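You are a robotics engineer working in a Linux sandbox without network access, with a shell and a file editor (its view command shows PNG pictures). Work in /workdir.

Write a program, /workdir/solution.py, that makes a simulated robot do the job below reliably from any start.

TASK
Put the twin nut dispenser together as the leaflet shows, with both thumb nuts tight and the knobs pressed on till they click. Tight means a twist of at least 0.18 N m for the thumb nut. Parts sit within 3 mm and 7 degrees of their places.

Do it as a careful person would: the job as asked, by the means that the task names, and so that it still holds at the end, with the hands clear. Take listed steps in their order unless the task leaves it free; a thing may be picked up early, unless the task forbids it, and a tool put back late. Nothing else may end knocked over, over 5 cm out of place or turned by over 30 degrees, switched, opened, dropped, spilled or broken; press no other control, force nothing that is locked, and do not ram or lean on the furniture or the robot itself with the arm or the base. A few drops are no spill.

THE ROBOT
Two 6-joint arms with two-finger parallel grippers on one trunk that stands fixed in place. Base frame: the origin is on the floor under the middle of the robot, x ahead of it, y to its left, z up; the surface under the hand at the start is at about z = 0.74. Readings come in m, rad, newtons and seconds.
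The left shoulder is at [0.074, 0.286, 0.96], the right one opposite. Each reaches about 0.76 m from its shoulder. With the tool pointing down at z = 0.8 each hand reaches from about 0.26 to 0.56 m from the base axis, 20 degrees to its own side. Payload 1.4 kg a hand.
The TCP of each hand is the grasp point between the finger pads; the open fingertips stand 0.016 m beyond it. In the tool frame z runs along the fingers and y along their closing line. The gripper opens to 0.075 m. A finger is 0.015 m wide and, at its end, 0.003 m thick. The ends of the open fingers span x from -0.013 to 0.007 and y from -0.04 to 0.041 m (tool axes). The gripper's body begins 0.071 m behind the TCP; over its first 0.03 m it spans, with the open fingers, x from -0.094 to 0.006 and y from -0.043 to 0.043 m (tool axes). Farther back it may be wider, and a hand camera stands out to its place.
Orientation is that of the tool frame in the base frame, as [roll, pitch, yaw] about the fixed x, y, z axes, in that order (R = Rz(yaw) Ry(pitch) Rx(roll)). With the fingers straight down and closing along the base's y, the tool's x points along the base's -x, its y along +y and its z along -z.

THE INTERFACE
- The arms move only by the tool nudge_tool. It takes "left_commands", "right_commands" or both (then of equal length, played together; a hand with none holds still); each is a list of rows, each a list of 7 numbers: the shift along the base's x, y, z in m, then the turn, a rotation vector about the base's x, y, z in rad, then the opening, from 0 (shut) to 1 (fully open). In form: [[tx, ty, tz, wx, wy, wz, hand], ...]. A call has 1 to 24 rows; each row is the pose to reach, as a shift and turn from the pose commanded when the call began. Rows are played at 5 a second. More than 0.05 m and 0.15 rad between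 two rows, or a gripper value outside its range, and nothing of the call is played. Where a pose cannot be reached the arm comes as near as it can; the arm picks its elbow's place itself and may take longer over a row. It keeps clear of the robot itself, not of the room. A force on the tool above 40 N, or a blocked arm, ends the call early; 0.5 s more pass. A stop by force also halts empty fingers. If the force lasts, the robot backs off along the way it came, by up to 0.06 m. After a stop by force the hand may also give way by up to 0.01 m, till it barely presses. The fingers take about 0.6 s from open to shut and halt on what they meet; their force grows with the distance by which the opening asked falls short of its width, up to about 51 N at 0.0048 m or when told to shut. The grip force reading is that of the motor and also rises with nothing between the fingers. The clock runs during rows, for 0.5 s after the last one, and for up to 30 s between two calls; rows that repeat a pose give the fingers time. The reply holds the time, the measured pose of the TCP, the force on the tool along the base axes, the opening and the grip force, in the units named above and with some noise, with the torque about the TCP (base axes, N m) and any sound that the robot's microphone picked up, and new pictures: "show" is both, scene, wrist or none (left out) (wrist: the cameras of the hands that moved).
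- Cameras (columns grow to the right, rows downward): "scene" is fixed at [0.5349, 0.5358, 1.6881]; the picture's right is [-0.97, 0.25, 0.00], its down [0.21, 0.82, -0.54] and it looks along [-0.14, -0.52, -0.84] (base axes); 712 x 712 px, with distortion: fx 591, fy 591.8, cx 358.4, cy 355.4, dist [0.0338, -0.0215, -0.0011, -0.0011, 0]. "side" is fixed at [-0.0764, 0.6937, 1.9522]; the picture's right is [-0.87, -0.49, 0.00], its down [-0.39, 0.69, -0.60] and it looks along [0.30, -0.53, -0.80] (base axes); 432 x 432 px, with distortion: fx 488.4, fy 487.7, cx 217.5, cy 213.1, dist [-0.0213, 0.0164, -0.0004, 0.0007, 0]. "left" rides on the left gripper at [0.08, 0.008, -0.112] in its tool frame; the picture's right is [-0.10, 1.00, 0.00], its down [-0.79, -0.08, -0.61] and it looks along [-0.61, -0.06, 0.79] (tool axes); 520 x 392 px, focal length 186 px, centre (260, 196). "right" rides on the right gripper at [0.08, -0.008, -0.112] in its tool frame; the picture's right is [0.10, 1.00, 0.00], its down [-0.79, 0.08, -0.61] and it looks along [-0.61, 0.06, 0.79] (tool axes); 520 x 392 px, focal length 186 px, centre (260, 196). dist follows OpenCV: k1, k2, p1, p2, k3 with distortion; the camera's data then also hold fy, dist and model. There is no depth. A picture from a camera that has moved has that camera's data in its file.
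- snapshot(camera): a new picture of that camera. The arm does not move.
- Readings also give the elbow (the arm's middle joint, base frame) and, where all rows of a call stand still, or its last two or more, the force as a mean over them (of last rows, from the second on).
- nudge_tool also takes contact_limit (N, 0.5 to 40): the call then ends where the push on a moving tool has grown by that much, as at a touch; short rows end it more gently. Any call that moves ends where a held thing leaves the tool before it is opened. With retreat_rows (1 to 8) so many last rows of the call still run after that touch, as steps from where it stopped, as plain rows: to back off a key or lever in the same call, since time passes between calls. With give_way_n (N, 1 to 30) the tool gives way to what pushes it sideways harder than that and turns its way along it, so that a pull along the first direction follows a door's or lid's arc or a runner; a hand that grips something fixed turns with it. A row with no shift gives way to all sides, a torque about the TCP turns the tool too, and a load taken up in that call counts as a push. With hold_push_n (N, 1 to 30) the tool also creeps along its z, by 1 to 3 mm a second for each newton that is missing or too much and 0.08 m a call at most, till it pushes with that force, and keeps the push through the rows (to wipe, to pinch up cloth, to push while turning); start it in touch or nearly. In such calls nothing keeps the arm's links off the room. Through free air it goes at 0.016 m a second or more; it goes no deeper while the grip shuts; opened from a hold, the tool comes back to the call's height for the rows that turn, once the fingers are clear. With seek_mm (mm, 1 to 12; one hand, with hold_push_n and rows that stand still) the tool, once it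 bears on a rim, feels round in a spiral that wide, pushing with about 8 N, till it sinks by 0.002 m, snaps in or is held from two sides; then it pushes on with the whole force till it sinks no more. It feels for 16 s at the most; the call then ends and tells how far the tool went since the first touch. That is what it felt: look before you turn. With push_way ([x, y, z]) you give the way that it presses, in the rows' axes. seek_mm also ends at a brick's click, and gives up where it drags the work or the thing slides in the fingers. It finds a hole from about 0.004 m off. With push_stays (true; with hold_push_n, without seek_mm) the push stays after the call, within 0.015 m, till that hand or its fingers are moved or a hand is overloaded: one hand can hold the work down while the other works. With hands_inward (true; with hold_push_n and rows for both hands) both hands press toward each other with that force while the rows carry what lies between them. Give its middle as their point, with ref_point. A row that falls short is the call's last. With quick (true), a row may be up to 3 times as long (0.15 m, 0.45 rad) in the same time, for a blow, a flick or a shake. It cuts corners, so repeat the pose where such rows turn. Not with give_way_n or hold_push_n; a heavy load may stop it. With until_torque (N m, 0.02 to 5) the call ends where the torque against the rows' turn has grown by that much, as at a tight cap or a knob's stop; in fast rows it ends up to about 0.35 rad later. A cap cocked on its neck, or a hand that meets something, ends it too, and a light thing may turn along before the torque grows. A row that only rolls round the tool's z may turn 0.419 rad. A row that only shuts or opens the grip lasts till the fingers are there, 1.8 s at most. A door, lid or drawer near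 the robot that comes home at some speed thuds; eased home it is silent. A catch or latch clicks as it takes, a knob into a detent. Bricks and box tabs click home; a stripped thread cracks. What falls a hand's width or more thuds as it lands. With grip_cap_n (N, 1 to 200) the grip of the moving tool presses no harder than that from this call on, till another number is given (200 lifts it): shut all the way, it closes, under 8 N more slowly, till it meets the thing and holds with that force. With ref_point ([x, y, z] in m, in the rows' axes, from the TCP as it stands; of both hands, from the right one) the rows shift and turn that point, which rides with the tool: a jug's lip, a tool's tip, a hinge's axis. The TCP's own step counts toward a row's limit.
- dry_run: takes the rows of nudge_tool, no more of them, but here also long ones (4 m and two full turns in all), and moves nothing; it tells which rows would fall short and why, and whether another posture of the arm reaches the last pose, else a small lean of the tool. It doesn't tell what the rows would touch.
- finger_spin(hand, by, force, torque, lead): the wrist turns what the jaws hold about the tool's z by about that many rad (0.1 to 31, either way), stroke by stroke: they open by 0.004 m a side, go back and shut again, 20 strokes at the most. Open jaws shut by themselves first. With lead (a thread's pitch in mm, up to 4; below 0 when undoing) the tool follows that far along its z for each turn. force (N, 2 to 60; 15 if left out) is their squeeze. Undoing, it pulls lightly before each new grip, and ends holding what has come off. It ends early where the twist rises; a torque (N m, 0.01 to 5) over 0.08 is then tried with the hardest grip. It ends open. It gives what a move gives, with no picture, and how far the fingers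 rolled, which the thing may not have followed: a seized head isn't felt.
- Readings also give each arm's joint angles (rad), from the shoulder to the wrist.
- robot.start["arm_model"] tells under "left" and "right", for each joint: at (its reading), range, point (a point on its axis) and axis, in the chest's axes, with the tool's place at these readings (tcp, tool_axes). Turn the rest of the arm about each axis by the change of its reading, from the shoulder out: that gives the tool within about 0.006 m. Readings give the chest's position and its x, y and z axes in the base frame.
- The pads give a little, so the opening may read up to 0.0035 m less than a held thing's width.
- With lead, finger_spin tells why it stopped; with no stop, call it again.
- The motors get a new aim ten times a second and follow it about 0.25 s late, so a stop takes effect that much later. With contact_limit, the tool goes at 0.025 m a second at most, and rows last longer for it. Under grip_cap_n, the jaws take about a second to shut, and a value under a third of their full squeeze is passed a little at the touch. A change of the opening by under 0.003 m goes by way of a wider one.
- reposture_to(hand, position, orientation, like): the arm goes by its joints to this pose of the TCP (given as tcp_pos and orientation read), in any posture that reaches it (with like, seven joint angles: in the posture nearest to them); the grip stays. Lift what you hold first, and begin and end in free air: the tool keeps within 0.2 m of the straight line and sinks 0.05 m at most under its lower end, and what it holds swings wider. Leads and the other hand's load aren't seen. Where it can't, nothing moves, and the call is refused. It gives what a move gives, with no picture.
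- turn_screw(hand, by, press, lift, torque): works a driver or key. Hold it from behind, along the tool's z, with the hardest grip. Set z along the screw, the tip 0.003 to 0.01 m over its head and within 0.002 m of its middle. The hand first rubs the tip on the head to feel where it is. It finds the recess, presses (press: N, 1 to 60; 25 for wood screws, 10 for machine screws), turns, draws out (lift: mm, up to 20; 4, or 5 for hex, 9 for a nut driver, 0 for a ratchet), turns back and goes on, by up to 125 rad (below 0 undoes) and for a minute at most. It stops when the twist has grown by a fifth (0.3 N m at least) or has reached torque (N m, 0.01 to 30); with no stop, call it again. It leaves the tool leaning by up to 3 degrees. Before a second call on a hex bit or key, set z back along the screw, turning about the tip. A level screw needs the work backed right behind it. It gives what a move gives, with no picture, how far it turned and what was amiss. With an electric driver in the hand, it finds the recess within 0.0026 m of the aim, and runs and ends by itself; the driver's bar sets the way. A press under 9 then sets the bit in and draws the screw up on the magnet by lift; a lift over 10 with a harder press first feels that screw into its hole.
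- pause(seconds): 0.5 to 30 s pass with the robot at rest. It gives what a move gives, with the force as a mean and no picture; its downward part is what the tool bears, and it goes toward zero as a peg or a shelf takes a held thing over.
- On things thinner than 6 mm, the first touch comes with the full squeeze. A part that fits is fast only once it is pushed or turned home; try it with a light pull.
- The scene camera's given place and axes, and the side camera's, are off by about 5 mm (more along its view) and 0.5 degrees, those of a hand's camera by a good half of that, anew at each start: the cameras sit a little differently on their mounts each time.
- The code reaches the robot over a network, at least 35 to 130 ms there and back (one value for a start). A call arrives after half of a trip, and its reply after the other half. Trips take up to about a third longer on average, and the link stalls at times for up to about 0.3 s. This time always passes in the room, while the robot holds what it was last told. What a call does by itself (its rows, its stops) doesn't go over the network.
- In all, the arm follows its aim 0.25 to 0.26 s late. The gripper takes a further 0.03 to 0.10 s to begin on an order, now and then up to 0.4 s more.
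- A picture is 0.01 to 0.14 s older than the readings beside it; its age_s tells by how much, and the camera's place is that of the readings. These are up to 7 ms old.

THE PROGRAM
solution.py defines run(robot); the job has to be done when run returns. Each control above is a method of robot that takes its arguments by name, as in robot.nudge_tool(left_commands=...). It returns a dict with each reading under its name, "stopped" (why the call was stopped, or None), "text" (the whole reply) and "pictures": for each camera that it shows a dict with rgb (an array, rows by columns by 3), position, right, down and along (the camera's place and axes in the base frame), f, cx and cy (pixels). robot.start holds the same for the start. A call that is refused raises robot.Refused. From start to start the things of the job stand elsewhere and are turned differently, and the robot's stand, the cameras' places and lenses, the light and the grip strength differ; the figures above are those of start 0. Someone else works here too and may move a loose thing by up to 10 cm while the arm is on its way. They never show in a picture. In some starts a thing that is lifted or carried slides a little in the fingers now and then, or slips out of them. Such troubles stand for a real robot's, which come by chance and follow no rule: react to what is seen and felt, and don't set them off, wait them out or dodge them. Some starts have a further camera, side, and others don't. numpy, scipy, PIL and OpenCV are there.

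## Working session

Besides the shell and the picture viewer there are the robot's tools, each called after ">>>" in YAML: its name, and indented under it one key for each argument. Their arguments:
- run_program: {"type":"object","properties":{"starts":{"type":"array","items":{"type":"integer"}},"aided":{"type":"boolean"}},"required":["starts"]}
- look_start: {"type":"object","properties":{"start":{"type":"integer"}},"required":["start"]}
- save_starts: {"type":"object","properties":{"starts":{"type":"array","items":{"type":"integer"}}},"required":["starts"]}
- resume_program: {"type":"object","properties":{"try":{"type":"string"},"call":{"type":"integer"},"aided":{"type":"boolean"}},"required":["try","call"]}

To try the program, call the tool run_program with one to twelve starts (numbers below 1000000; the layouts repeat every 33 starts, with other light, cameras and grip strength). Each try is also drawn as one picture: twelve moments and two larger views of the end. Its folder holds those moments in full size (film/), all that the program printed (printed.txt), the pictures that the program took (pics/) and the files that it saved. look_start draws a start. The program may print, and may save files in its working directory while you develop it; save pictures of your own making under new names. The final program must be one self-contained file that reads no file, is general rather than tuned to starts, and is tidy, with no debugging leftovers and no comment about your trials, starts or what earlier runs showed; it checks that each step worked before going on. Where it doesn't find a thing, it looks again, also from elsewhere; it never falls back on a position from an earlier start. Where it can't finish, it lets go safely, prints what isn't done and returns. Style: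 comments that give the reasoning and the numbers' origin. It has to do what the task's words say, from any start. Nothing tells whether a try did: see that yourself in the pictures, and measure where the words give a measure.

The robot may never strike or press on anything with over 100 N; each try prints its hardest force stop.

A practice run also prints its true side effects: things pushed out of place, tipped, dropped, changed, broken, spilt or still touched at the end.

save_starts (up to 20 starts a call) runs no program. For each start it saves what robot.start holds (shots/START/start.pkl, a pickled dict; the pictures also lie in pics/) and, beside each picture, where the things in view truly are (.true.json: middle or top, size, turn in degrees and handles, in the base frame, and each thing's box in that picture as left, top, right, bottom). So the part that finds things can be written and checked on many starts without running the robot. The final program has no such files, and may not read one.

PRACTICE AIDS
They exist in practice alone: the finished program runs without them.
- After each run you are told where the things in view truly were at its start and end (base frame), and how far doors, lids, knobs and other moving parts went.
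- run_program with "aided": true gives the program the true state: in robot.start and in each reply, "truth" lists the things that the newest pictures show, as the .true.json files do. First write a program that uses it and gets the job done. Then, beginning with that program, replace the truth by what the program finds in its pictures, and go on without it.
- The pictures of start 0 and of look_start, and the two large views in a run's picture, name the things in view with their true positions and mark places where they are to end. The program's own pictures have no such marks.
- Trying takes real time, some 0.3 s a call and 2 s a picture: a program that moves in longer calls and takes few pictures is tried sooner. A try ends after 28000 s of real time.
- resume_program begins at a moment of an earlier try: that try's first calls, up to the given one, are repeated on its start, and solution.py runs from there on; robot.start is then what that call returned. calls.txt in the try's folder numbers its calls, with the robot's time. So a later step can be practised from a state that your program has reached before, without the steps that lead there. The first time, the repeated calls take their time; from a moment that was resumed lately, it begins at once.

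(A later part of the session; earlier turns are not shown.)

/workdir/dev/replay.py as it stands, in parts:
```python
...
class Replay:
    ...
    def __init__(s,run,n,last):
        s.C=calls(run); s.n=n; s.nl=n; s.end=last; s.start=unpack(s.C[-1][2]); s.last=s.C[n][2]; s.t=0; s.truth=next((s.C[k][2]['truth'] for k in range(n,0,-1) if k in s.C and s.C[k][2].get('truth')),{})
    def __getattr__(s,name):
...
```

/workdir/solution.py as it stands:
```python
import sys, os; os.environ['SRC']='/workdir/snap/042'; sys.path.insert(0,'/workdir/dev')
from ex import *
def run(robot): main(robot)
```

```bash
cd /workdir/dev; cat /tmp/ma.txt /tmp/mb.txt | wc -l; cat /tmp/ma.txt /tmp/mb.txt | cut -d' ' -f1 | sort -n | tr '\n' ' '; sed -i 's/s.last=s.C\[n\]\[2\]/s.last=s.C[n or -1][2]/' replay.py; python3 replay.py 043_310 0 50 2>&1 | head -14 | cut -c1-160; head -8 ../runs/043_start310/log.txt | cut -c1-160; cd ..; mkdir -p snap/044; cp src/*.py snap/044/; cat src/*.py > snap/solution_044.py; printf "import sys, os; os.environ['SRC']='/workdir/snap/044'; sys.path.insert(0,'/workdir/dev')\nfrom ex import *\ndef run(robot): main(robot)\n" > solution.py
```

```text
33
0 1 2 3 4 5 6 7 8 9 10 11 12 13 14 15 16 17 18 19 20 21 22 23 24 25 26 27 28 29 30 31 32   inspect [0.493 0.090 0.797] 0.55
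survey stan:99 leaf:100 plat:98 lid:100 lid:95 hous:97 hous:98 whee:99 whee:95 hopp:87 hopp:93 rack:97 cup:98 cup:94 knob:100 knob:89 nut:99 nut:98 table [ 0.25
== cup call 9 t 0 cpu 20
  pick cup right tilt 30 w 54.0 at [0.394 -0.209 0.761] trust 0.95
    11 look cup 0.87  e-t(abs) [-4.5 -11.0 -0.1]
    15 look cup 0.96  e-t [1.4 1.9 0.2] tilt 1
    width 52.5 in hand [1.3 0.5 -0.3 -0.7 -0.4 0.3]
    16 look cup 0.99 stand 0.71 off [-6.2 1.2 27.2 -0.8 0.0 0.9] e-t [0.5 0.9 -0.0] tilt 1
    18 steer 1 from 6.7 [0.4 2.6 11.6 0.4 0.3 0.4]
    19 look cup 0.96 stand 0.96 off [1.2 2.5 11.0 0.7 0.2 0.4] e-t [-0.4 0.8 -0.2] tilt 0
    20 steer 1 from 1.3 [-0.1 0.8 10.6 0.4 0.5 0.4]
    21 RUB from [-1.4 -1.1 3.8 -0.2 0.7 0.5] rounds 1 True [-3.2 -0.5 -0.5 -0.2 0.8 0.7]
    22 enter True [-3.2 -0.5 -0.5 -0.2 0.8 0.7]
    23 look cup 0.95 stand 0.91 off [-0.1 2.8 -0.4 1.1 1.0 0.1] e-t [-1.0 0.9 -0.6] tilt 0
  inspect [0.493 0.090 0.797] 0.55
survey stan:99 leaf:100 plat:98 lid:100 lid:95 hous:97 hous:98 whee:99 whee:95 hopp:87 hopp:93 rack:97 cup:98 cup:94 knob:100 knob:89 nut:99 nut:98 table [ 0.25
== cup call 9 t 34.3 cpu 14
  pick cup right tilt 30 w 54.0 at [0.394 -0.209 0.761] trust 0.95
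    11 look cup 0.87  e-t(abs) [-4.5 -11.0 -0.1]
    15 look cup 0.96  e-t [1.4 1.9 0.2] tilt 1
    width 52.5 in hand [1.3 0.5 -0.3 -0.7 -0.4 0.3]
    16 look cup 0.99 stand 0.71 off [-6.2 1.2 27.2 -0.8 0.0 0.9] e-t [0.5 0.9 -0.0] tilt 1
```

>>> run_program:
  starts: [260,322,330,332,335,336,337,339,341,342,348,349]
  aided: true

```text
start 260: the program ran to its end; ended at 964 s after 424 calls; force stops 0; side effects: none; picture: runs/044_start260/film.png
truly, at the start (base frame, m): dispenser stand middle [0.444, 0.326, 0.795], turned -93.0 degrees; bridge plate middle [0.325, 0.35, 0.745], turned -90.0 degrees; catch cup middle [0.245, 0.285, 0.761], turned -21.0 degrees; wheel housing middle [0.52, 0.587, 0.771], turned -165.0 degrees; paddle wheel middle [0.358, 0.656, 0.758], turned -78.0 degrees; hopper middle [0.513, 0.763, 0.794], turned -114.0 degrees; red hopper lid middle [0.341, 0.788, 0.754], turned 123.0 degrees; red price ticket middle [0.513, -0.018, 0.769], turned -80.0 degrees; catch cup middle [0.497, -0.132, 0.761], turned -5.0 degrees; wheel housing middle [0.313, 0.154, 0.771], turned -27.0 degrees; paddle wheel middle [0.323, 0.06, 0.758], turned -80.0 degrees; hopper middle [0.707, 0.071, 0.794], turned 110.0 degrees; green hopper lid middle [0.314, -0.039, 0.754], turned 128.0 degrees; green price ticket middle [0.498, 0.066, 0.769], turned -80.0 degrees; thumb nut middle [0.304, 0.585, 0.748], turned 63.0 degrees; wheel knob middle [0.44, 0.536, 0.749], turned 64.0 degrees
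truly, at the end (base frame, m): dispenser stand middle [0.444, 0.326, 0.795], turned -93.0 degrees; bridge plate middle [0.455, 0.326, 0.833], turned -93.0 degrees; catch cup middle [0.452, 0.279, 0.777], turned -8.0 degrees; wheel housing middle [0.457, 0.374, 0.846], turned -94.0 degrees; paddle wheel middle [0.444, 0.279, 0.864], turned -94.0 degrees; hopper middle [0.458, 0.373, 0.924], turned -94.0 degrees; red hopper lid middle [0.458, 0.373, 0.984], turned 87.0 degrees; red price ticket middle [0.402, 0.376, 0.777], turned -94.0 degrees; catch cup middle [0.459, 0.375, 0.777], turned 52.0 degrees; wheel housing middle [0.452, 0.278, 0.846], turned 86.0 degrees; paddle wheel middle [0.45, 0.374, 0.864], turned -92.0 degrees; hopper middle [0.453, 0.278, 0.924], turned 86.0 degrees; green hopper lid middle [0.453, 0.278, 0.984], turned -94.0 degrees; green price ticket middle [0.396, 0.281, 0.777], turned -94.0 degrees; thumb nut middle [0.463, 0.443, 0.846], turned 4.0 degrees; wheel knob middle [0.419, 0.375, 0.864], turned -92.0 degrees
Setback: something has been moved.
Setback: something has been moved.
DONE | placed 17 | t 962 wall 1357 cpu 138 MB 270 | ['27 something has been moved', '32 something has been moved']

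start 322: the program ran to its end; ended at 1254 s after 568 calls; force stops 0; side effects: none; picture: runs/044_start322/film.png
truly, at the start (base frame, m): dispenser stand middle [0.512, -0.006, 0.795], turned 81.0 degrees; bridge plate middle [0.362, -0.024, 0.745], turned -90.0 degrees; catch cup middle [0.539, 0.21, 0.761], turned -106.0 degrees; wheel housing middle [0.417, 0.197, 0.771], turned 176.0 degrees; paddle wheel middle [0.428, 0.295, 0.758], turned -104.0 degrees; hopper middle [0.56, 0.381, 0.794], turned 10.0 degrees; red hopper lid middle [0.363, 0.517, 0.754], turned -132.0 degrees; red price ticket middle [0.639, -0.342, 0.769], turned -91.0 degrees; catch cup middle [0.555, -0.4, 0.761], turned 0.0 degrees; wheel housing middle [0.546, -0.215, 0.771], turned -90.0 degrees; paddle wheel middle [0.554, -0.283, 0.758], turned -87.0 degrees; hopper middle [0.358, -0.25, 0.794], turned 179.0 degrees; green hopper lid middle [0.347, -0.36, 0.754], turned -53.0 degrees; green price ticket middle [0.641, -0.256, 0.769], turned -91.0 degrees; thumb nut middle [0.321, 0.307, 0.748], turned 20.0 degrees; wheel knob middle [0.309, 0.17, 0.749], turned -132.0 degrees
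truly, at the end (base frame, m): dispenser stand middle [0.423, -0.024, 0.795], turned -88.0 degrees; bridge plate middle [0.435, -0.023, 0.833], turned 92.0 degrees; catch cup middle [0.434, -0.07, 0.777], turned 59.0 degrees; wheel housing middle [0.434, 0.025, 0.846], turned 91.0 degrees; paddle wheel middle [0.427, 0.025, 0.864], turned -88.0 degrees; hopper middle [0.434, 0.025, 0.924], turned -89.0 degrees; red hopper lid middle [0.434, 0.024, 0.984], turned 91.0 degrees; red price ticket middle [0.374, 0.023, 0.777], turned -88.0 degrees; catch cup middle [0.432, 0.024, 0.777], turned -117.0 degrees; wheel housing middle [0.437, -0.072, 0.846], turned -87.0 degrees; paddle wheel middle [0.429, -0.072, 0.864], turned -88.0 degrees; hopper middle [0.437, -0.072, 0.924], turned -87.0 degrees; green hopper lid middle [0.437, -0.072, 0.984], turned -87.0 degrees; green price ticket middle [0.377, -0.073, 0.777], turned -88.0 degrees; thumb nut middle [0.438, -0.142, 0.846], turned 165.0 degrees; wheel knob middle [0.397, -0.073, 0.864], turned -88.0 degrees
Setback: stopped in row 19 (right hand): the held thing left the tool; the commanded pose is now the measured one.
Setback: the cup sits askew.
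Setback: something has been moved.
Setback: stopped in row 5 (left hand): the held thing left the tool; the commanded pose is now the measured one.
Setback: something has been moved.
Setback: stopped in row 9 (left hand): the held thing left the tool; the commanded pose is now the measured one.
DONE | placed 17 | t 1253 wall 1795 cpu 178 MB 260 | ['16 stopped in row 19 (right hand): the held thing left the tool', '21 the cup sits askew', '279 something has been moved', '285 stopped in row 5 (left hand): the held thing left the tool; ', '294 something has been moved', '306 stopped in row 9 (left hand): the held thing left the tool; ']

start 330: the program ran to its end; ended at 972 s after 423 calls; force stops 0; side effects: none; picture: runs/044_start330/film.png
truly, at the start (base frame, m): dispenser stand middle [0.503, -0.05, 0.795], turned -90.0 degrees; bridge plate middle [0.352, 0.053, 0.745], turned -76.0 degrees; catch cup middle [0.571, 0.201, 0.761], turned 22.0 degrees; wheel housing middle [0.323, 0.237, 0.771], turned -164.0 degrees; paddle wheel middle [0.468, 0.261, 0.758], turned -100.0 degrees; hopper middle [0.578, 0.295, 0.794], turned 157.0 degrees; red hopper lid middle [0.43, 0.375, 0.754], turned 30.0 degrees; red price ticket middle [0.574, -0.439, 0.769], turned -95.0 degrees; catch cup middle [0.272, -0.442, 0.761], turned -170.0 degrees; wheel housing middle [0.458, -0.24, 0.771], turned 22.0 degrees; paddle wheel middle [0.485, -0.34, 0.758], turned -117.0 degrees; hopper middle [0.421, -0.564, 0.794], turned 69.0 degrees; green hopper lid middle [0.396, -0.452, 0.754], turned 27.0 degrees; green price ticket middle [0.581, -0.353, 0.769], turned -95.0 degrees; thumb nut middle [0.343, 0.319, 0.748], turned -62.0 degrees; wheel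 knob middle [0.605, 0.097, 0.749], turned 66.0 degrees
truly, at the end (base frame, m): dispenser stand middle [0.504, -0.05, 0.795], turned -90.0 degrees; bridge plate middle [0.515, -0.049, 0.833], turned -90.0 degrees; catch cup middle [0.515, -0.002, 0.777], turned -83.0 degrees; wheel housing middle [0.515, -0.002, 0.846], turned -90.0 degrees; paddle wheel middle [0.508, -0.002, 0.864], turned -90.0 degrees; hopper middle [0.515, -0.002, 0.924], turned 90.0 degrees; red hopper lid middle [0.515, -0.002, 0.984], turned 90.0 degrees; red price ticket middle [0.458, -0.002, 0.777], turned -90.0 degrees; catch cup middle [0.514, -0.098, 0.777], turned -94.0 degrees; wheel housing middle [0.515, -0.098, 0.846], turned 89.0 degrees; paddle wheel middle [0.507, -0.098, 0.864], turned -91.0 degrees; hopper middle [0.516, -0.098, 0.924], turned 90.0 degrees; green hopper lid middle [0.516, -0.099, 0.984], turned 90.0 degrees; green price ticket middle [0.459, -0.098, 0.777], turned -90.0 degrees; thumb nut middle [0.515, 0.068, 0.846], turned -126.0 degrees; wheel knob middle [0.475, -0.098, 0.864], turned 89.0 degrees
DONE | placed 17 | t 970 wall 1427 cpu 119 MB 251 | []

start 332: the program ran to its end; ended at 1041 s after 473 calls; force stops 0; side effects: none; picture: runs/044_start332/film.png
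truly, at the start (base frame, m): dispenser stand middle [0.527, -0.013, 0.795], turned -91.0 degrees; bridge plate middle [0.408, 0.004, 0.745], turned -84.0 degrees; catch cup middle [0.441, 0.298, 0.761], turned -168.0 degrees; wheel housing middle [0.362, 0.383, 0.771], turned -127.0 degrees; paddle wheel middle [0.411, 0.205, 0.758], turned -90.0 degrees; hopper middle [0.655, 0.33, 0.794], turned 118.0 degrees; red hopper lid middle [0.577, 0.2, 0.754], turned -166.0 degrees; red price ticket middle [0.629, -0.37, 0.769], turned -84.0 degrees; catch cup middle [0.556, -0.528, 0.761], turned 25.0 degrees; wheel housing middle [0.515, -0.22, 0.771], turned 160.0 degrees; paddle wheel middle [0.368, -0.249, 0.758], turned -79.0 degrees; hopper middle [0.416, -0.407, 0.794], turned 4.0 degrees; green hopper lid middle [0.354, -0.515, 0.754], turned 166.0 degrees; green price ticket middle [0.62, -0.284, 0.769], turned -84.0 degrees; thumb nut middle [0.309, 0.042, 0.748], turned 31.0 degrees; wheel knob middle [0.294, 0.188, 0.749], turned -89.0 degrees
truly, at the end (base frame, m): dispenser stand middle [0.527, -0.013, 0.795], turned -91.0 degrees; bridge plate middle [0.538, -0.014, 0.833], turned -91.0 degrees; catch cup middle [0.541, 0.034, 0.777], turned 146.0 degrees; wheel housing middle [0.539, 0.035, 0.846], turned -91.0 degrees; paddle wheel middle [0.53, 0.034, 0.864], turned -91.0 degrees; hopper middle [0.539, 0.035, 0.924], turned 88.0 degrees; red hopper lid middle [0.539, 0.034, 0.984], turned -92.0 degrees; red price ticket middle [0.483, 0.037, 0.777], turned -91.0 degrees; catch cup middle [0.536, -0.062, 0.777], turned 97.0 degrees; wheel housing middle [0.536, -0.062, 0.846], turned 89.0 degrees; paddle wheel middle [0.527, -0.062, 0.864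], turned -92.0 degrees; hopper middle [0.536, -0.063, 0.924], turned 89.0 degrees; green hopper lid middle [0.536, -0.063, 0.984], turned -91.0 degrees; green price ticket middle [0.48, -0.06, 0.777], turned -91.0 degrees; thumb nut middle [0.541, 0.105, 0.846], turned 15.0 degrees; wheel knob middle [0.496, -0.061, 0.864], turned -92.0 degrees
DONE | placed 17 | t 1039 wall 1456 cpu 120 MB 266 | []

start 335: the program ran to its end; ended at 953 s after 439 calls; force stops 0; side effects: none; picture: runs/044_start335/film.png
truly, at the start (base frame, m): dispenser stand middle [0.484, -0.001, 0.795], turned -94.0 degrees; bridge plate middle [0.357, -0.022, 0.745], turned -91.0 degrees; catch cup middle [0.456, 0.341, 0.761], turned -114.0 degrees; wheel housing middle [0.571, 0.192, 0.771], turned 122.0 degrees; paddle wheel middle [0.475, 0.241, 0.758], turned -95.0 degrees; hopper middle [0.301, 0.169, 0.794], turned 89.0 degrees; red hopper lid middle [0.481, 0.48, 0.754], turned 98.0 degrees; red price ticket middle [0.69, -0.351, 0.769], turned -76.0 degrees; catch cup middle [0.365, -0.2, 0.761], turned -90.0 degrees; wheel housing middle [0.377, -0.277, 0.771], turned -73.0 degrees; paddle wheel middle [0.466, -0.218, 0.758], turned -81.0 degrees; hopper middle [0.49, -0.368, 0.794], turned 1.0 degrees; green hopper lid middle [0.377, -0.406, 0.754], turned 59.0 degrees; green price ticket middle [0.669, -0.268, 0.769], turned -76.0 degrees; thumb nut middle [0.608, 0.033, 0.748], turned -29.0 degrees; wheel knob middle [0.392, 0.465, 0.749], turned 138.0 degrees
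truly, at the end (base frame, m): dispenser stand middle [0.484, -0.001, 0.795], turned -94.0 degrees; bridge plate middle [0.495, -0.001, 0.833], turned -94.0 degrees; catch cup middle [0.498, 0.046, 0.777], turned -147.0 degrees; wheel housing middle [0.498, 0.046, 0.846], turned 86.0 degrees; paddle wheel middle [0.49, 0.047, 0.864], turned -93.0 degrees; hopper middle [0.498, 0.047, 0.924], turned 85.0 degrees; red hopper lid middle [0.497, 0.046, 0.984], turned 85.0 degrees; red price ticket middle [0.439, 0.05, 0.777], turned -94.0 degrees; catch cup middle [0.491, -0.051, 0.777], turned -125.0 degrees; wheel housing middle [0.492, -0.05, 0.846], turned -95.0 degrees; paddle wheel middle [0.483, -0.049, 0.864], turned -96.0 degrees; hopper middle [0.492, -0.05, 0.924], turned 85.0 degrees; green hopper lid middle [0.492, -0.05, 0.984], turned 85.0 degrees; green price ticket middle [0.436, -0.046, 0.777], turned -94.0 degrees; wheel knob middle [0.452, -0.045, 0.864], turned -96.0 degrees; thumb nut middle [0.488, -0.12, 0.846], turned -26.0 degrees
DONE | placed 17 | t 952 wall 1357 cpu 122 MB 266 | []

start 336: the program ran to its end; ended at 1120 s after 513 calls; force stops 0; side effects: none; picture: runs/044_start336/film.png
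truly, at the start (base frame, m): dispenser stand middle [0.554, 0.15, 0.795], turned -90.0 degrees; bridge plate middle [0.418, 0.031, 0.745], turned -91.0 degrees; catch cup middle [0.608, 0.387, 0.761], turned 127.0 degrees; wheel housing middle [0.432, 0.55, 0.771], turned 3.0 degrees; paddle wheel middle [0.436, 0.314, 0.758], turned -63.0 degrees; hopper middle [0.613, 0.54, 0.794], turned -45.0 degrees; red hopper lid middle [0.377, 0.631, 0.754], turned 0.0 degrees; red price ticket middle [0.671, -0.214, 0.769], turned -93.0 degrees; catch cup middle [0.376, -0.221, 0.761], turned -74.0 degrees; wheel housing middle [0.57, -0.24, 0.771], turned -165.0 degrees; paddle wheel middle [0.518, -0.112, 0.758], turned -56.0 degrees; hopper middle [0.663, -0.319, 0.794], turned -107.0 degrees; green hopper lid middle [0.485, -0.363, 0.754], turned -75.0 degrees; green price ticket middle [0.675, -0.128, 0.769], turned -93.0 degrees; thumb nut middle [0.514, 0.377, 0.748], turned -102.0 degrees; wheel knob middle [0.653, 0.129, 0.749], turned 17.0 degrees
truly, at the end (base frame, m): dispenser stand middle [0.554, 0.15, 0.795], turned -90.0 degrees; bridge plate middle [0.564, 0.151, 0.833], turned -90.0 degrees; catch cup middle [0.567, 0.198, 0.777], turned 112.0 degrees; wheel housing middle [0.565, 0.198, 0.846], turned -89.0 degrees; paddle wheel middle [0.556, 0.198, 0.864], turned -89.0 degrees; hopper middle [0.565, 0.198, 0.924], turned -89.0 degrees; red hopper lid middle [0.565, 0.198, 0.984], turned -89.0 degrees; red price ticket middle [0.508, 0.198, 0.777], turned -90.0 degrees; catch cup middle [0.567, 0.101, 0.777], turned -28.0 degrees; wheel housing middle [0.565, 0.102, 0.846], turned -90.0 degrees; paddle wheel middle [0.557, 0.102, 0.864], turned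 -89.0 degrees; hopper middle [0.566, 0.101, 0.924], turned -90.0 degrees; green hopper lid middle [0.566, 0.102, 0.984], turned -90.0 degrees; green price ticket middle [0.506, 0.102, 0.777], turned -90.0 degrees; thumb nut middle [0.565, 0.268, 0.846], turned -167.0 degrees; wheel knob middle [0.524, 0.198, 0.864], turned -90.0 degrees
Setback: something has been moved.
DONE | placed 17 | t 1119 wall 1546 cpu 137 MB 265 | ['67 something has been moved']

start 337: the program ran to its end; ended at 933 s after 406 calls; force stops 0; side effects: none; picture: runs/044_start337/film.png
truly, at the start (base frame, m): dispenser stand middle [0.407, -0.341, 0.795], turned -90.0 degrees; bridge plate middle [0.285, -0.3, 0.745], turned -94.0 degrees; catch cup middle [0.306, 0.144, 0.761], turned 80.0 degrees; wheel housing middle [0.211, -0.235, 0.771], turned 90.0 degrees; paddle wheel middle [0.414, 0.002, 0.758], turned -55.0 degrees; hopper middle [0.531, -0.009, 0.794], turned -50.0 degrees; red hopper lid middle [0.244, 0.039, 0.754], turned -63.0 degrees; red price ticket middle [0.497, -0.615, 0.769], turned -85.0 degrees; catch cup middle [0.295, -0.547, 0.761], turned 16.0 degrees; wheel housing middle [0.235, -0.642, 0.771], turned 169.0 degrees; paddle wheel middle [0.384, -0.524, 0.758], turned -85.0 degrees; hopper middle [0.313, -0.805, 0.794], turned -157.0 degrees; green hopper lid middle [0.486, -0.743, 0.754], turned -27.0 degrees; green price ticket middle [0.489, -0.529, 0.769], turned -85.0 degrees; thumb nut middle [0.265, -0.125, 0.748], turned -157.0 degrees; wheel knob middle [0.197, -0.122, 0.749], turned 167.0 degrees
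truly, at the end (base frame, m): dispenser stand middle [0.407, -0.341, 0.795], turned -90.0 degrees; bridge plate middle [0.419, -0.34, 0.833], turned -90.0 degrees; catch cup middle [0.417, -0.389, 0.777], turned 3.0 degrees; wheel housing middle [0.418, -0.292, 0.846], turned 90.0 degrees; paddle wheel middle [0.41, -0.292, 0.864], turned -90.0 degrees; hopper middle [0.42, -0.389, 0.924], turned -90.0 degrees; red hopper lid middle [0.419, -0.292, 0.984], turned -90.0 degrees; red price ticket middle [0.363, -0.293, 0.777], turned -90.0 degrees; catch cup middle [0.418, -0.293, 0.777], turned 61.0 degrees; wheel housing middle [0.419, -0.388, 0.846], turned -90.0 degrees; paddle wheel middle [0.413, -0.388, 0.864], turned -90.0 degrees; hopper middle [0.419, -0.292, 0.924], turned -90.0 degrees; green hopper lid middle [0.42, -0.389, 0.984], turned -90.0 degrees; green price ticket middle [0.362, -0.389, 0.777], turned -90.0 degrees; thumb nut middle [0.419, -0.459, 0.846], turned 99.0 degrees; wheel knob middle [0.378, -0.292, 0.864], turned 89.0 degrees
DONE | placed 17 | t 931 wall 1350 cpu 135 MB 255 | []

start 339: the program ran to its end; ended at 963 s after 425 calls; force stops 0; side effects: none; picture: runs/044_start339/film.png
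truly, at the start (base frame, m): dispenser stand middle [0.465, 0.039, 0.795], turned -85.0 degrees; bridge plate middle [0.311, 0.102, 0.745], turned -81.0 degrees; catch cup middle [0.446, 0.387, 0.761], turned 88.0 degrees; wheel housing middle [0.575, 0.447, 0.771], turned 12.0 degrees; paddle wheel middle [0.345, 0.347, 0.758], turned -92.0 degrees; hopper middle [0.539, 0.302, 0.794], turned 120.0 degrees; red hopper lid middle [0.393, 0.515, 0.754], turned -6.0 degrees; red price ticket middle [0.629, -0.316, 0.769], turned -69.0 degrees; catch cup middle [0.258, -0.22, 0.761], turned 164.0 degrees; wheel housing middle [0.34, -0.358, 0.771], turned -140.0 degrees; paddle wheel middle [0.42, -0.255, 0.758], turned -96.0 degrees; hopper middle [0.518, -0.428, 0.794], turned -55.0 degrees; green hopper lid middle [0.311, -0.112, 0.754], turned -70.0 degrees; green price ticket middle [0.598, -0.236, 0.769], turned -69.0 degrees; thumb nut middle [0.266, 0.345, 0.748], turned -47.0 degrees; wheel knob middle [0.451, 0.279, 0.749], turned 30.0 degrees
truly, at the end (base frame, m): dispenser stand middle [0.465, 0.039, 0.795], turned -85.0 degrees; bridge plate middle [0.476, 0.04, 0.833], turned -85.0 degrees; catch cup middle [0.474, 0.086, 0.777], turned 34.0 degrees; wheel housing middle [0.472, 0.088, 0.846], turned -86.0 degrees; paddle wheel middle [0.465, 0.087, 0.864], turned -86.0 degrees; hopper middle [0.471, 0.087, 0.924], turned 94.0 degrees; red hopper lid middle [0.471, 0.087, 0.984], turned -86.0 degrees; red price ticket middle [0.417, 0.083, 0.777], turned -85.0 degrees; catch cup middle [0.482, -0.007, 0.777], turned 139.0 degrees; wheel housing middle [0.48, -0.008, 0.846], turned -86.0 degrees; paddle wheel middle [0.471, -0.008, 0.864],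 turned -87.0 degrees; hopper middle [0.48, -0.007, 0.924], turned -86.0 degrees; green hopper lid middle [0.48, -0.007, 0.984], turned -85.0 degrees; green price ticket middle [0.423, -0.013, 0.777], turned -85.0 degrees; thumb nut middle [0.467, 0.157, 0.846], turned 178.0 degrees; wheel knob middle [0.44, -0.01, 0.864], turned -87.0 degrees
DONE | placed 17 | t 962 wall 1398 cpu 124 MB 250 | []

start 341: the program ran to its end; ended at 837 s after 369 calls; force stops 0; side effects: none; picture: runs/044_start341/film.png
truly, at the start (base frame, m): dispenser stand middle [0.501, 0.061, 0.795], turned -94.0 degrees; bridge plate middle [0.353, 0.011, 0.745], turned 93.0 degrees; catch cup middle [0.54, 0.282, 0.761], turned -50.0 degrees; wheel housing middle [0.326, 0.336, 0.771], turned 11.0 degrees; paddle wheel middle [0.444, 0.411, 0.758], turned -91.0 degrees; hopper middle [0.551, 0.599, 0.794], turned -44.0 degrees; red hopper lid middle [0.332, 0.522, 0.754], turned -72.0 degrees; red price ticket middle [0.6, -0.215, 0.769], turned -73.0 degrees; catch cup middle [0.377, -0.38, 0.761], turned 77.0 degrees; wheel housing middle [0.643, -0.397, 0.771], turned -43.0 degrees; paddle wheel middle [0.436, -0.177, 0.758], turned -61.0 degrees; hopper middle [0.479, -0.313, 0.794], turned -69.0 degrees; green hopper lid middle [0.705, -0.26, 0.754], turned 144.0 degrees; green price ticket middle [0.574, -0.133, 0.769], turned -73.0 degrees; thumb nut middle [0.575, 0.504, 0.748], turned -26.0 degrees; wheel knob middle [0.537, 0.38, 0.749], turned 109.0 degrees
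truly, at the end (base frame, m): dispenser stand middle [0.501, 0.061, 0.795], turned -94.0 degrees; bridge plate middle [0.512, 0.06, 0.833], turned 86.0 degrees; catch cup middle [0.516, 0.11, 0.777], turned -70.0 degrees; wheel housing middle [0.515, 0.108, 0.846], turned 86.0 degrees; paddle wheel middle [0.507, 0.108, 0.864], turned -93.0 degrees; hopper middle [0.515, 0.108, 0.924], turned -95.0 degrees; red hopper lid middle [0.516, 0.108, 0.984], turned -95.0 degrees; red price ticket middle [0.6, -0.215, 0.769], turned -73.0 degrees; catch cup middle [0.509, 0.014, 0.777], turned 137.0 degrees; wheel housing middle [0.509, 0.013, 0.846], turned -94.0 degrees; paddle wheel middle [0.502, 0.014, 0.864], turned -95.0 degrees; hopper middle [0.51, 0.013, 0.924], turned -95.0 degrees; green hopper lid middle [0.705, -0.26, 0.754], turned 144.0 degrees; green price ticket middle [0.574, -0.133, 0.769], turned -73.0 degrees; thumb nut middle [0.503, -0.057, 0.846], turned -114.0 degrees; wheel knob middle [0.471, 0.017, 0.864], turned -95.0 degrees
Setback: no grip takes the green lid to its place.
Setback: no grip takes the green lid to its place.
Setback: no grip takes the green lid to its place.
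Setback: no grip takes the green lid to its place.
Setback: no grip takes the green lid to its place.
Setback: no grip takes the green lid to its place.
Setback: no grip takes the green lid to its place.
Setback: no grip takes the green lid to its place.
Setback: no grip takes the green lid to its place.
Setback: no grip takes the green lid to its place.
FAILED no grip takes the green lid to its place | placed 14 | t 837 wall 1240 cpu 111 MB 267 | ['367 no grip takes the green lid to its place', '367 no grip takes the green lid to its place', '367 no grip takes the green lid to its place', '367 no grip takes the green lid to its place', '367 no grip takes the green lid to its place', '367 no grip takes the green lid to its place', '367 no grip takes the green lid to its place', '367 no grip takes the green lid to its place', '367 no grip takes the green lid to its place', '367 no grip takes the green lid to its place']

start 342: the program ran to its end; ended at 1317 s after 609 calls; force stops 0; side effects: none; picture: runs/044_start342/film.png
truly, at the start (base frame, m): dispenser stand middle [0.572, 0.05, 0.795], turned -81.0 degrees; bridge plate middle [0.436, 0.027, 0.745], turned -87.0 degrees; catch cup middle [0.349, 0.121, 0.761], turned -69.0 degrees; wheel housing middle [0.675, 0.36, 0.771], turned -18.0 degrees; paddle wheel middle [0.388, 0.276, 0.758], turned -89.0 degrees; hopper middle [0.616, 0.537, 0.794], turned 178.0 degrees; red hopper lid middle [0.402, 0.481, 0.754], turned 74.0 degrees; red price ticket middle [0.678, -0.327, 0.769], turned -97.0 degrees; catch cup middle [0.424, -0.227, 0.761], turned 132.0 degrees; wheel housing middle [0.509, -0.163, 0.771], turned -105.0 degrees; paddle wheel middle [0.541, -0.246, 0.758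], turned -90.0 degrees; hopper middle [0.553, -0.342, 0.794], turned -113.0 degrees; green hopper lid middle [0.417, -0.368, 0.754], turned -19.0 degrees; green price ticket middle [0.688, -0.242, 0.769], turned -97.0 degrees; thumb nut middle [0.485, 0.384, 0.748], turned 20.0 degrees; wheel knob middle [0.584, 0.337, 0.749], turned -155.0 degrees
truly, at the end (base frame, m): dispenser stand middle [0.572, 0.05, 0.795], turned -81.0 degrees; bridge plate middle [0.583, 0.053, 0.833], turned -81.0 degrees; catch cup middle [0.577, 0.099, 0.777], turned -30.0 degrees; wheel housing middle [0.575, 0.099, 0.846], turned -81.0 degrees; paddle wheel middle [0.567, 0.098, 0.864], turned -82.0 degrees; hopper middle [0.591, 0.005, 0.924], turned 100.0 degrees; red hopper lid middle [0.575, 0.099, 0.984], turned 99.0 degrees; red price ticket middle [0.52, 0.09, 0.777], turned -80.0 degrees; catch cup middle [0.591, 0.006, 0.777], turned 126.0 degrees; wheel housing middle [0.591, 0.005, 0.846], turned -81.0 degrees; paddle wheel middle [0.584, 0.004, 0.864], turned -82.0 degrees; hopper middle [0.575, 0.099, 0.924], turned -81.0 degrees; green hopper lid middle [0.591, 0.005, 0.984], turned -80.0 degrees; green price ticket middle [0.533, -0.005, 0.777], turned -81.0 degrees; thumb nut middle [0.564, 0.168, 0.846], turned -49.0 degrees; wheel knob middle [0.553, -0.001, 0.864], turned 98.0 degrees
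Setback: something has been moved.
DONE | placed 17 | t 1316 wall 1830 cpu 152 MB 277 | ['11 something has been moved']

start 348: the program ran to its end; ended at 1149 s after 485 calls; force stops 0; side effects: none; picture: runs/044_start348/film.png
truly, at the start (base frame, m): dispenser stand middle [0.425, 0.01, 0.795], turned -68.0 degrees; bridge plate middle [0.267, 0.012, 0.745], turned -89.0 degrees; catch cup middle [0.234, 0.325, 0.761], turned 132.0 degrees; wheel housing middle [0.271, 0.234, 0.771], turned -39.0 degrees; paddle wheel middle [0.352, 0.338, 0.758], turned -101.0 degrees; hopper middle [0.502, 0.395, 0.794], turned -81.0 degrees; red hopper lid middle [0.471, 0.259, 0.754], turned -56.0 degrees; red price ticket middle [0.498, -0.352, 0.769], turned -115.0 degrees; catch cup middle [0.23, -0.213, 0.761], turned -131.0 degrees; wheel housing middle [0.227, -0.328, 0.771], turned 50.0 degrees; paddle wheel middle [0.399, -0.215, 0.758], turned -55.0 degrees; hopper middle [0.436, -0.46, 0.794], turned 171.0 degrees; green hopper lid middle [0.316, -0.445, 0.754], turned -38.0 degrees; green price ticket middle [0.535, -0.274, 0.769], turned -115.0 degrees; thumb nut middle [0.199, 0.172, 0.748], turned 115.0 degrees; wheel knob middle [0.434, 0.41, 0.749], turned -169.0 degrees
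truly, at the end (base frame, m): dispenser stand middle [0.425, 0.01, 0.795], turned -68.0 degrees; bridge plate middle [0.436, 0.015, 0.833], turned 112.0 degrees; catch cup middle [0.419, 0.058, 0.777], turned 109.0 degrees; wheel housing middle [0.417, 0.059, 0.846], turned -66.0 degrees; paddle wheel middle [0.411, 0.057, 0.864], turned -66.0 degrees; hopper middle [0.418, 0.06, 0.924], turned -67.0 degrees; red hopper lid middle [0.418, 0.059, 0.984], turned -67.0 degrees; red price ticket middle [0.365, 0.037, 0.777], turned -68.0 degrees; catch cup middle [0.455, -0.031, 0.777], turned 132.0 degrees; wheel housing middle [0.454, -0.029, 0.846], turned -67.0 degrees; paddle wheel middle [0.447, -0.032, 0.864], turned -67.0 degrees; hopper middle [0.454, -0.029, 0.924], turned -67.0 degrees; green hopper lid middle [0.455, -0.029, 0.984], turned -67.0 degrees; green price ticket middle [0.402, -0.051, 0.777], turned -68.0 degrees; thumb nut middle [0.481, -0.095, 0.846], turned -5.0 degrees; wheel knob middle [0.418, -0.044, 0.864], turned 113.0 degrees
Setback: the bridge plate lies otherwise than it seemed.
Setback: something has been moved.
DONE | placed 17 | t 1148 wall 1593 cpu 187 MB 255 | ['104 the bridge plate lies otherwise than it seemed', '106 something has been moved']

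start 349: the program ran to its end; ended at 1122 s after 496 calls; force stops 0; side effects: none; picture: runs/044_start349/film.png
truly, at the start (base frame, m): dispenser stand middle [0.522, 0.27, 0.795], turned -82.0 degrees; bridge plate middle [0.399, 0.326, 0.745], turned -91.0 degrees; catch cup middle [0.426, 0.737, 0.761], turned 79.0 degrees; wheel housing middle [0.314, 0.349, 0.771], turned 176.0 degrees; paddle wheel middle [0.519, 0.595, 0.758], turned -87.0 degrees; hopper middle [0.345, 0.581, 0.794], turned 38.0 degrees; red hopper lid middle [0.69, 0.666, 0.754], turned 42.0 degrees; red price ticket middle [0.584, -0.024, 0.769], turned -69.0 degrees; catch cup middle [0.297, 0.147, 0.761], turned -86.0 degrees; wheel housing middle [0.669, -0.089, 0.771], turned 160.0 degrees; paddle wheel middle [0.328, 0.041, 0.758], turned -77.0 degrees; hopper middle [0.537, -0.145, 0.794], turned 134.0 degrees; green hopper lid middle [0.357, -0.057, 0.754], turned -47.0 degrees; green price ticket middle [0.554, 0.056, 0.769], turned -69.0 degrees; thumb nut middle [0.459, 0.526, 0.748], turned -26.0 degrees; wheel knob middle [0.323, 0.476, 0.749], turned -163.0 degrees
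truly, at the end (base frame, m): dispenser stand middle [0.522, 0.27, 0.795], turned -82.0 degrees; bridge plate middle [0.532, 0.272, 0.833], turned -82.0 degrees; catch cup middle [0.541, 0.223, 0.777], turned 27.0 degrees; wheel housing middle [0.526, 0.32, 0.846], turned -82.0 degrees; paddle wheel middle [0.531, 0.224, 0.864], turned -82.0 degrees; hopper middle [0.526, 0.32, 0.924], turned -82.0 degrees; red hopper lid middle [0.527, 0.321, 0.984], turned -82.0 degrees; red price ticket middle [0.47, 0.312, 0.777], turned -82.0 degrees; catch cup middle [0.527, 0.32, 0.777], turned -48.0 degrees; wheel housing middle [0.539, 0.225, 0.846], turned -82.0 degrees; paddle wheel middle [0.518, 0.319, 0.864], turned -81.0 degrees; hopper middle [0.539, 0.225, 0.924], turned -81.0 degrees; green hopper lid middle [0.54, 0.224, 0.984], turned 99.0 degrees; green price ticket middle [0.484, 0.216, 0.777], turned -82.0 degrees; thumb nut middle [0.517, 0.389, 0.846], turned -156.0 degrees; wheel knob middle [0.5, 0.219, 0.864], turned 98.0 degrees
Setback: something has been moved.
DONE | placed 17 | t 1121 wall 1534 cpu 156 MB 268 | ['250 something has been moved']
```

```bash
cd /workdir; cat solution.py; cat dev/t_g.py; grep -n "^== " runs/044_start341/log.txt 2>/dev/null | tail -40; ls runs | tail -15
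```

```text
import sys, os; os.environ['SRC']='/workdir/snap/044'; sys.path.insert(0,'/workdir/dev')
from ex import *
def run(robot): main(robot)
from ex import *
C=calls('043_322')
np.set_printoptions(suppress=True,linewidth=200)
for n in list(range(485,501))+[508,509,510,511,518]:
    nm,k,r=C[n]
    if nm!='nudge_tool': continue
    c=np.array(k['right_commands'])
    print(n,len(c),(c[-1,:6]*1000).round(1),(np.array(r['right_tcp_pos'])*1000).round(1),(np.array(r['right_joint angles'] if 'right_joint angles' in r else r['right_joint_angles'])*1000).round()[[0,1,3,4,5,6]],np.round(r['right_wrist_force']),r['text'][:60].replace('\n',' '))
3:== cup call 9 t 36.9 cpu 15
17:== cup call 23 t 61.6 cpu 20
31:== bridge plate call 39 t 93.5 cpu 25
45:== thumb nut call 55 t 124.4 cpu 31
67:== screw call 86 t 179.3 cpu 37
73:== thumb nut call 129 t 303.0 cpu 38
88:== screw call 148 t 336.1 cpu 41
94:== housing call 210 t 490.4 cpu 43
111:== housing call 229 t 525.9 cpu 48
125:== paddle wheel call 245 t 558.5 cpu 53
137:== paddle wheel call 258 t 586.7 cpu 58
152:== knob call 274 t 620.3 cpu 63
170:== knob call 293 t 655.0 cpu 69
186:== hopper call 313 t 699.4 cpu 74
203:== hopper call 333 t 739.2 cpu 80
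217:== red lid call 350 t 771.9 cpu 86
232:== green lid call 365 t 805.3 cpu 91
237:== green lid call 367 t 813.5 cpu 93
241:== green lid call 367 t 813.5 cpu 95
245:== green lid call 367 t 813.5 cpu 96
249:== green lid call 367 t 813.5 cpu 98
253:== green lid call 367 t 813.5 cpu 100
257:== green lid call 367 t 813.5 cpu 101
261:== green lid call 367 t 813.5 cpu 103
265:== green lid call 367 t 813.5 cpu 106
269:== green lid call 367 t 813.5 cpu 108
043_start319
043_start322
043_start325
044_start260
044_start322
044_start330
044_start332
044_start335
044_start336
044_start337
044_start339
044_start341
044_start342
044_start348
044_start349
```

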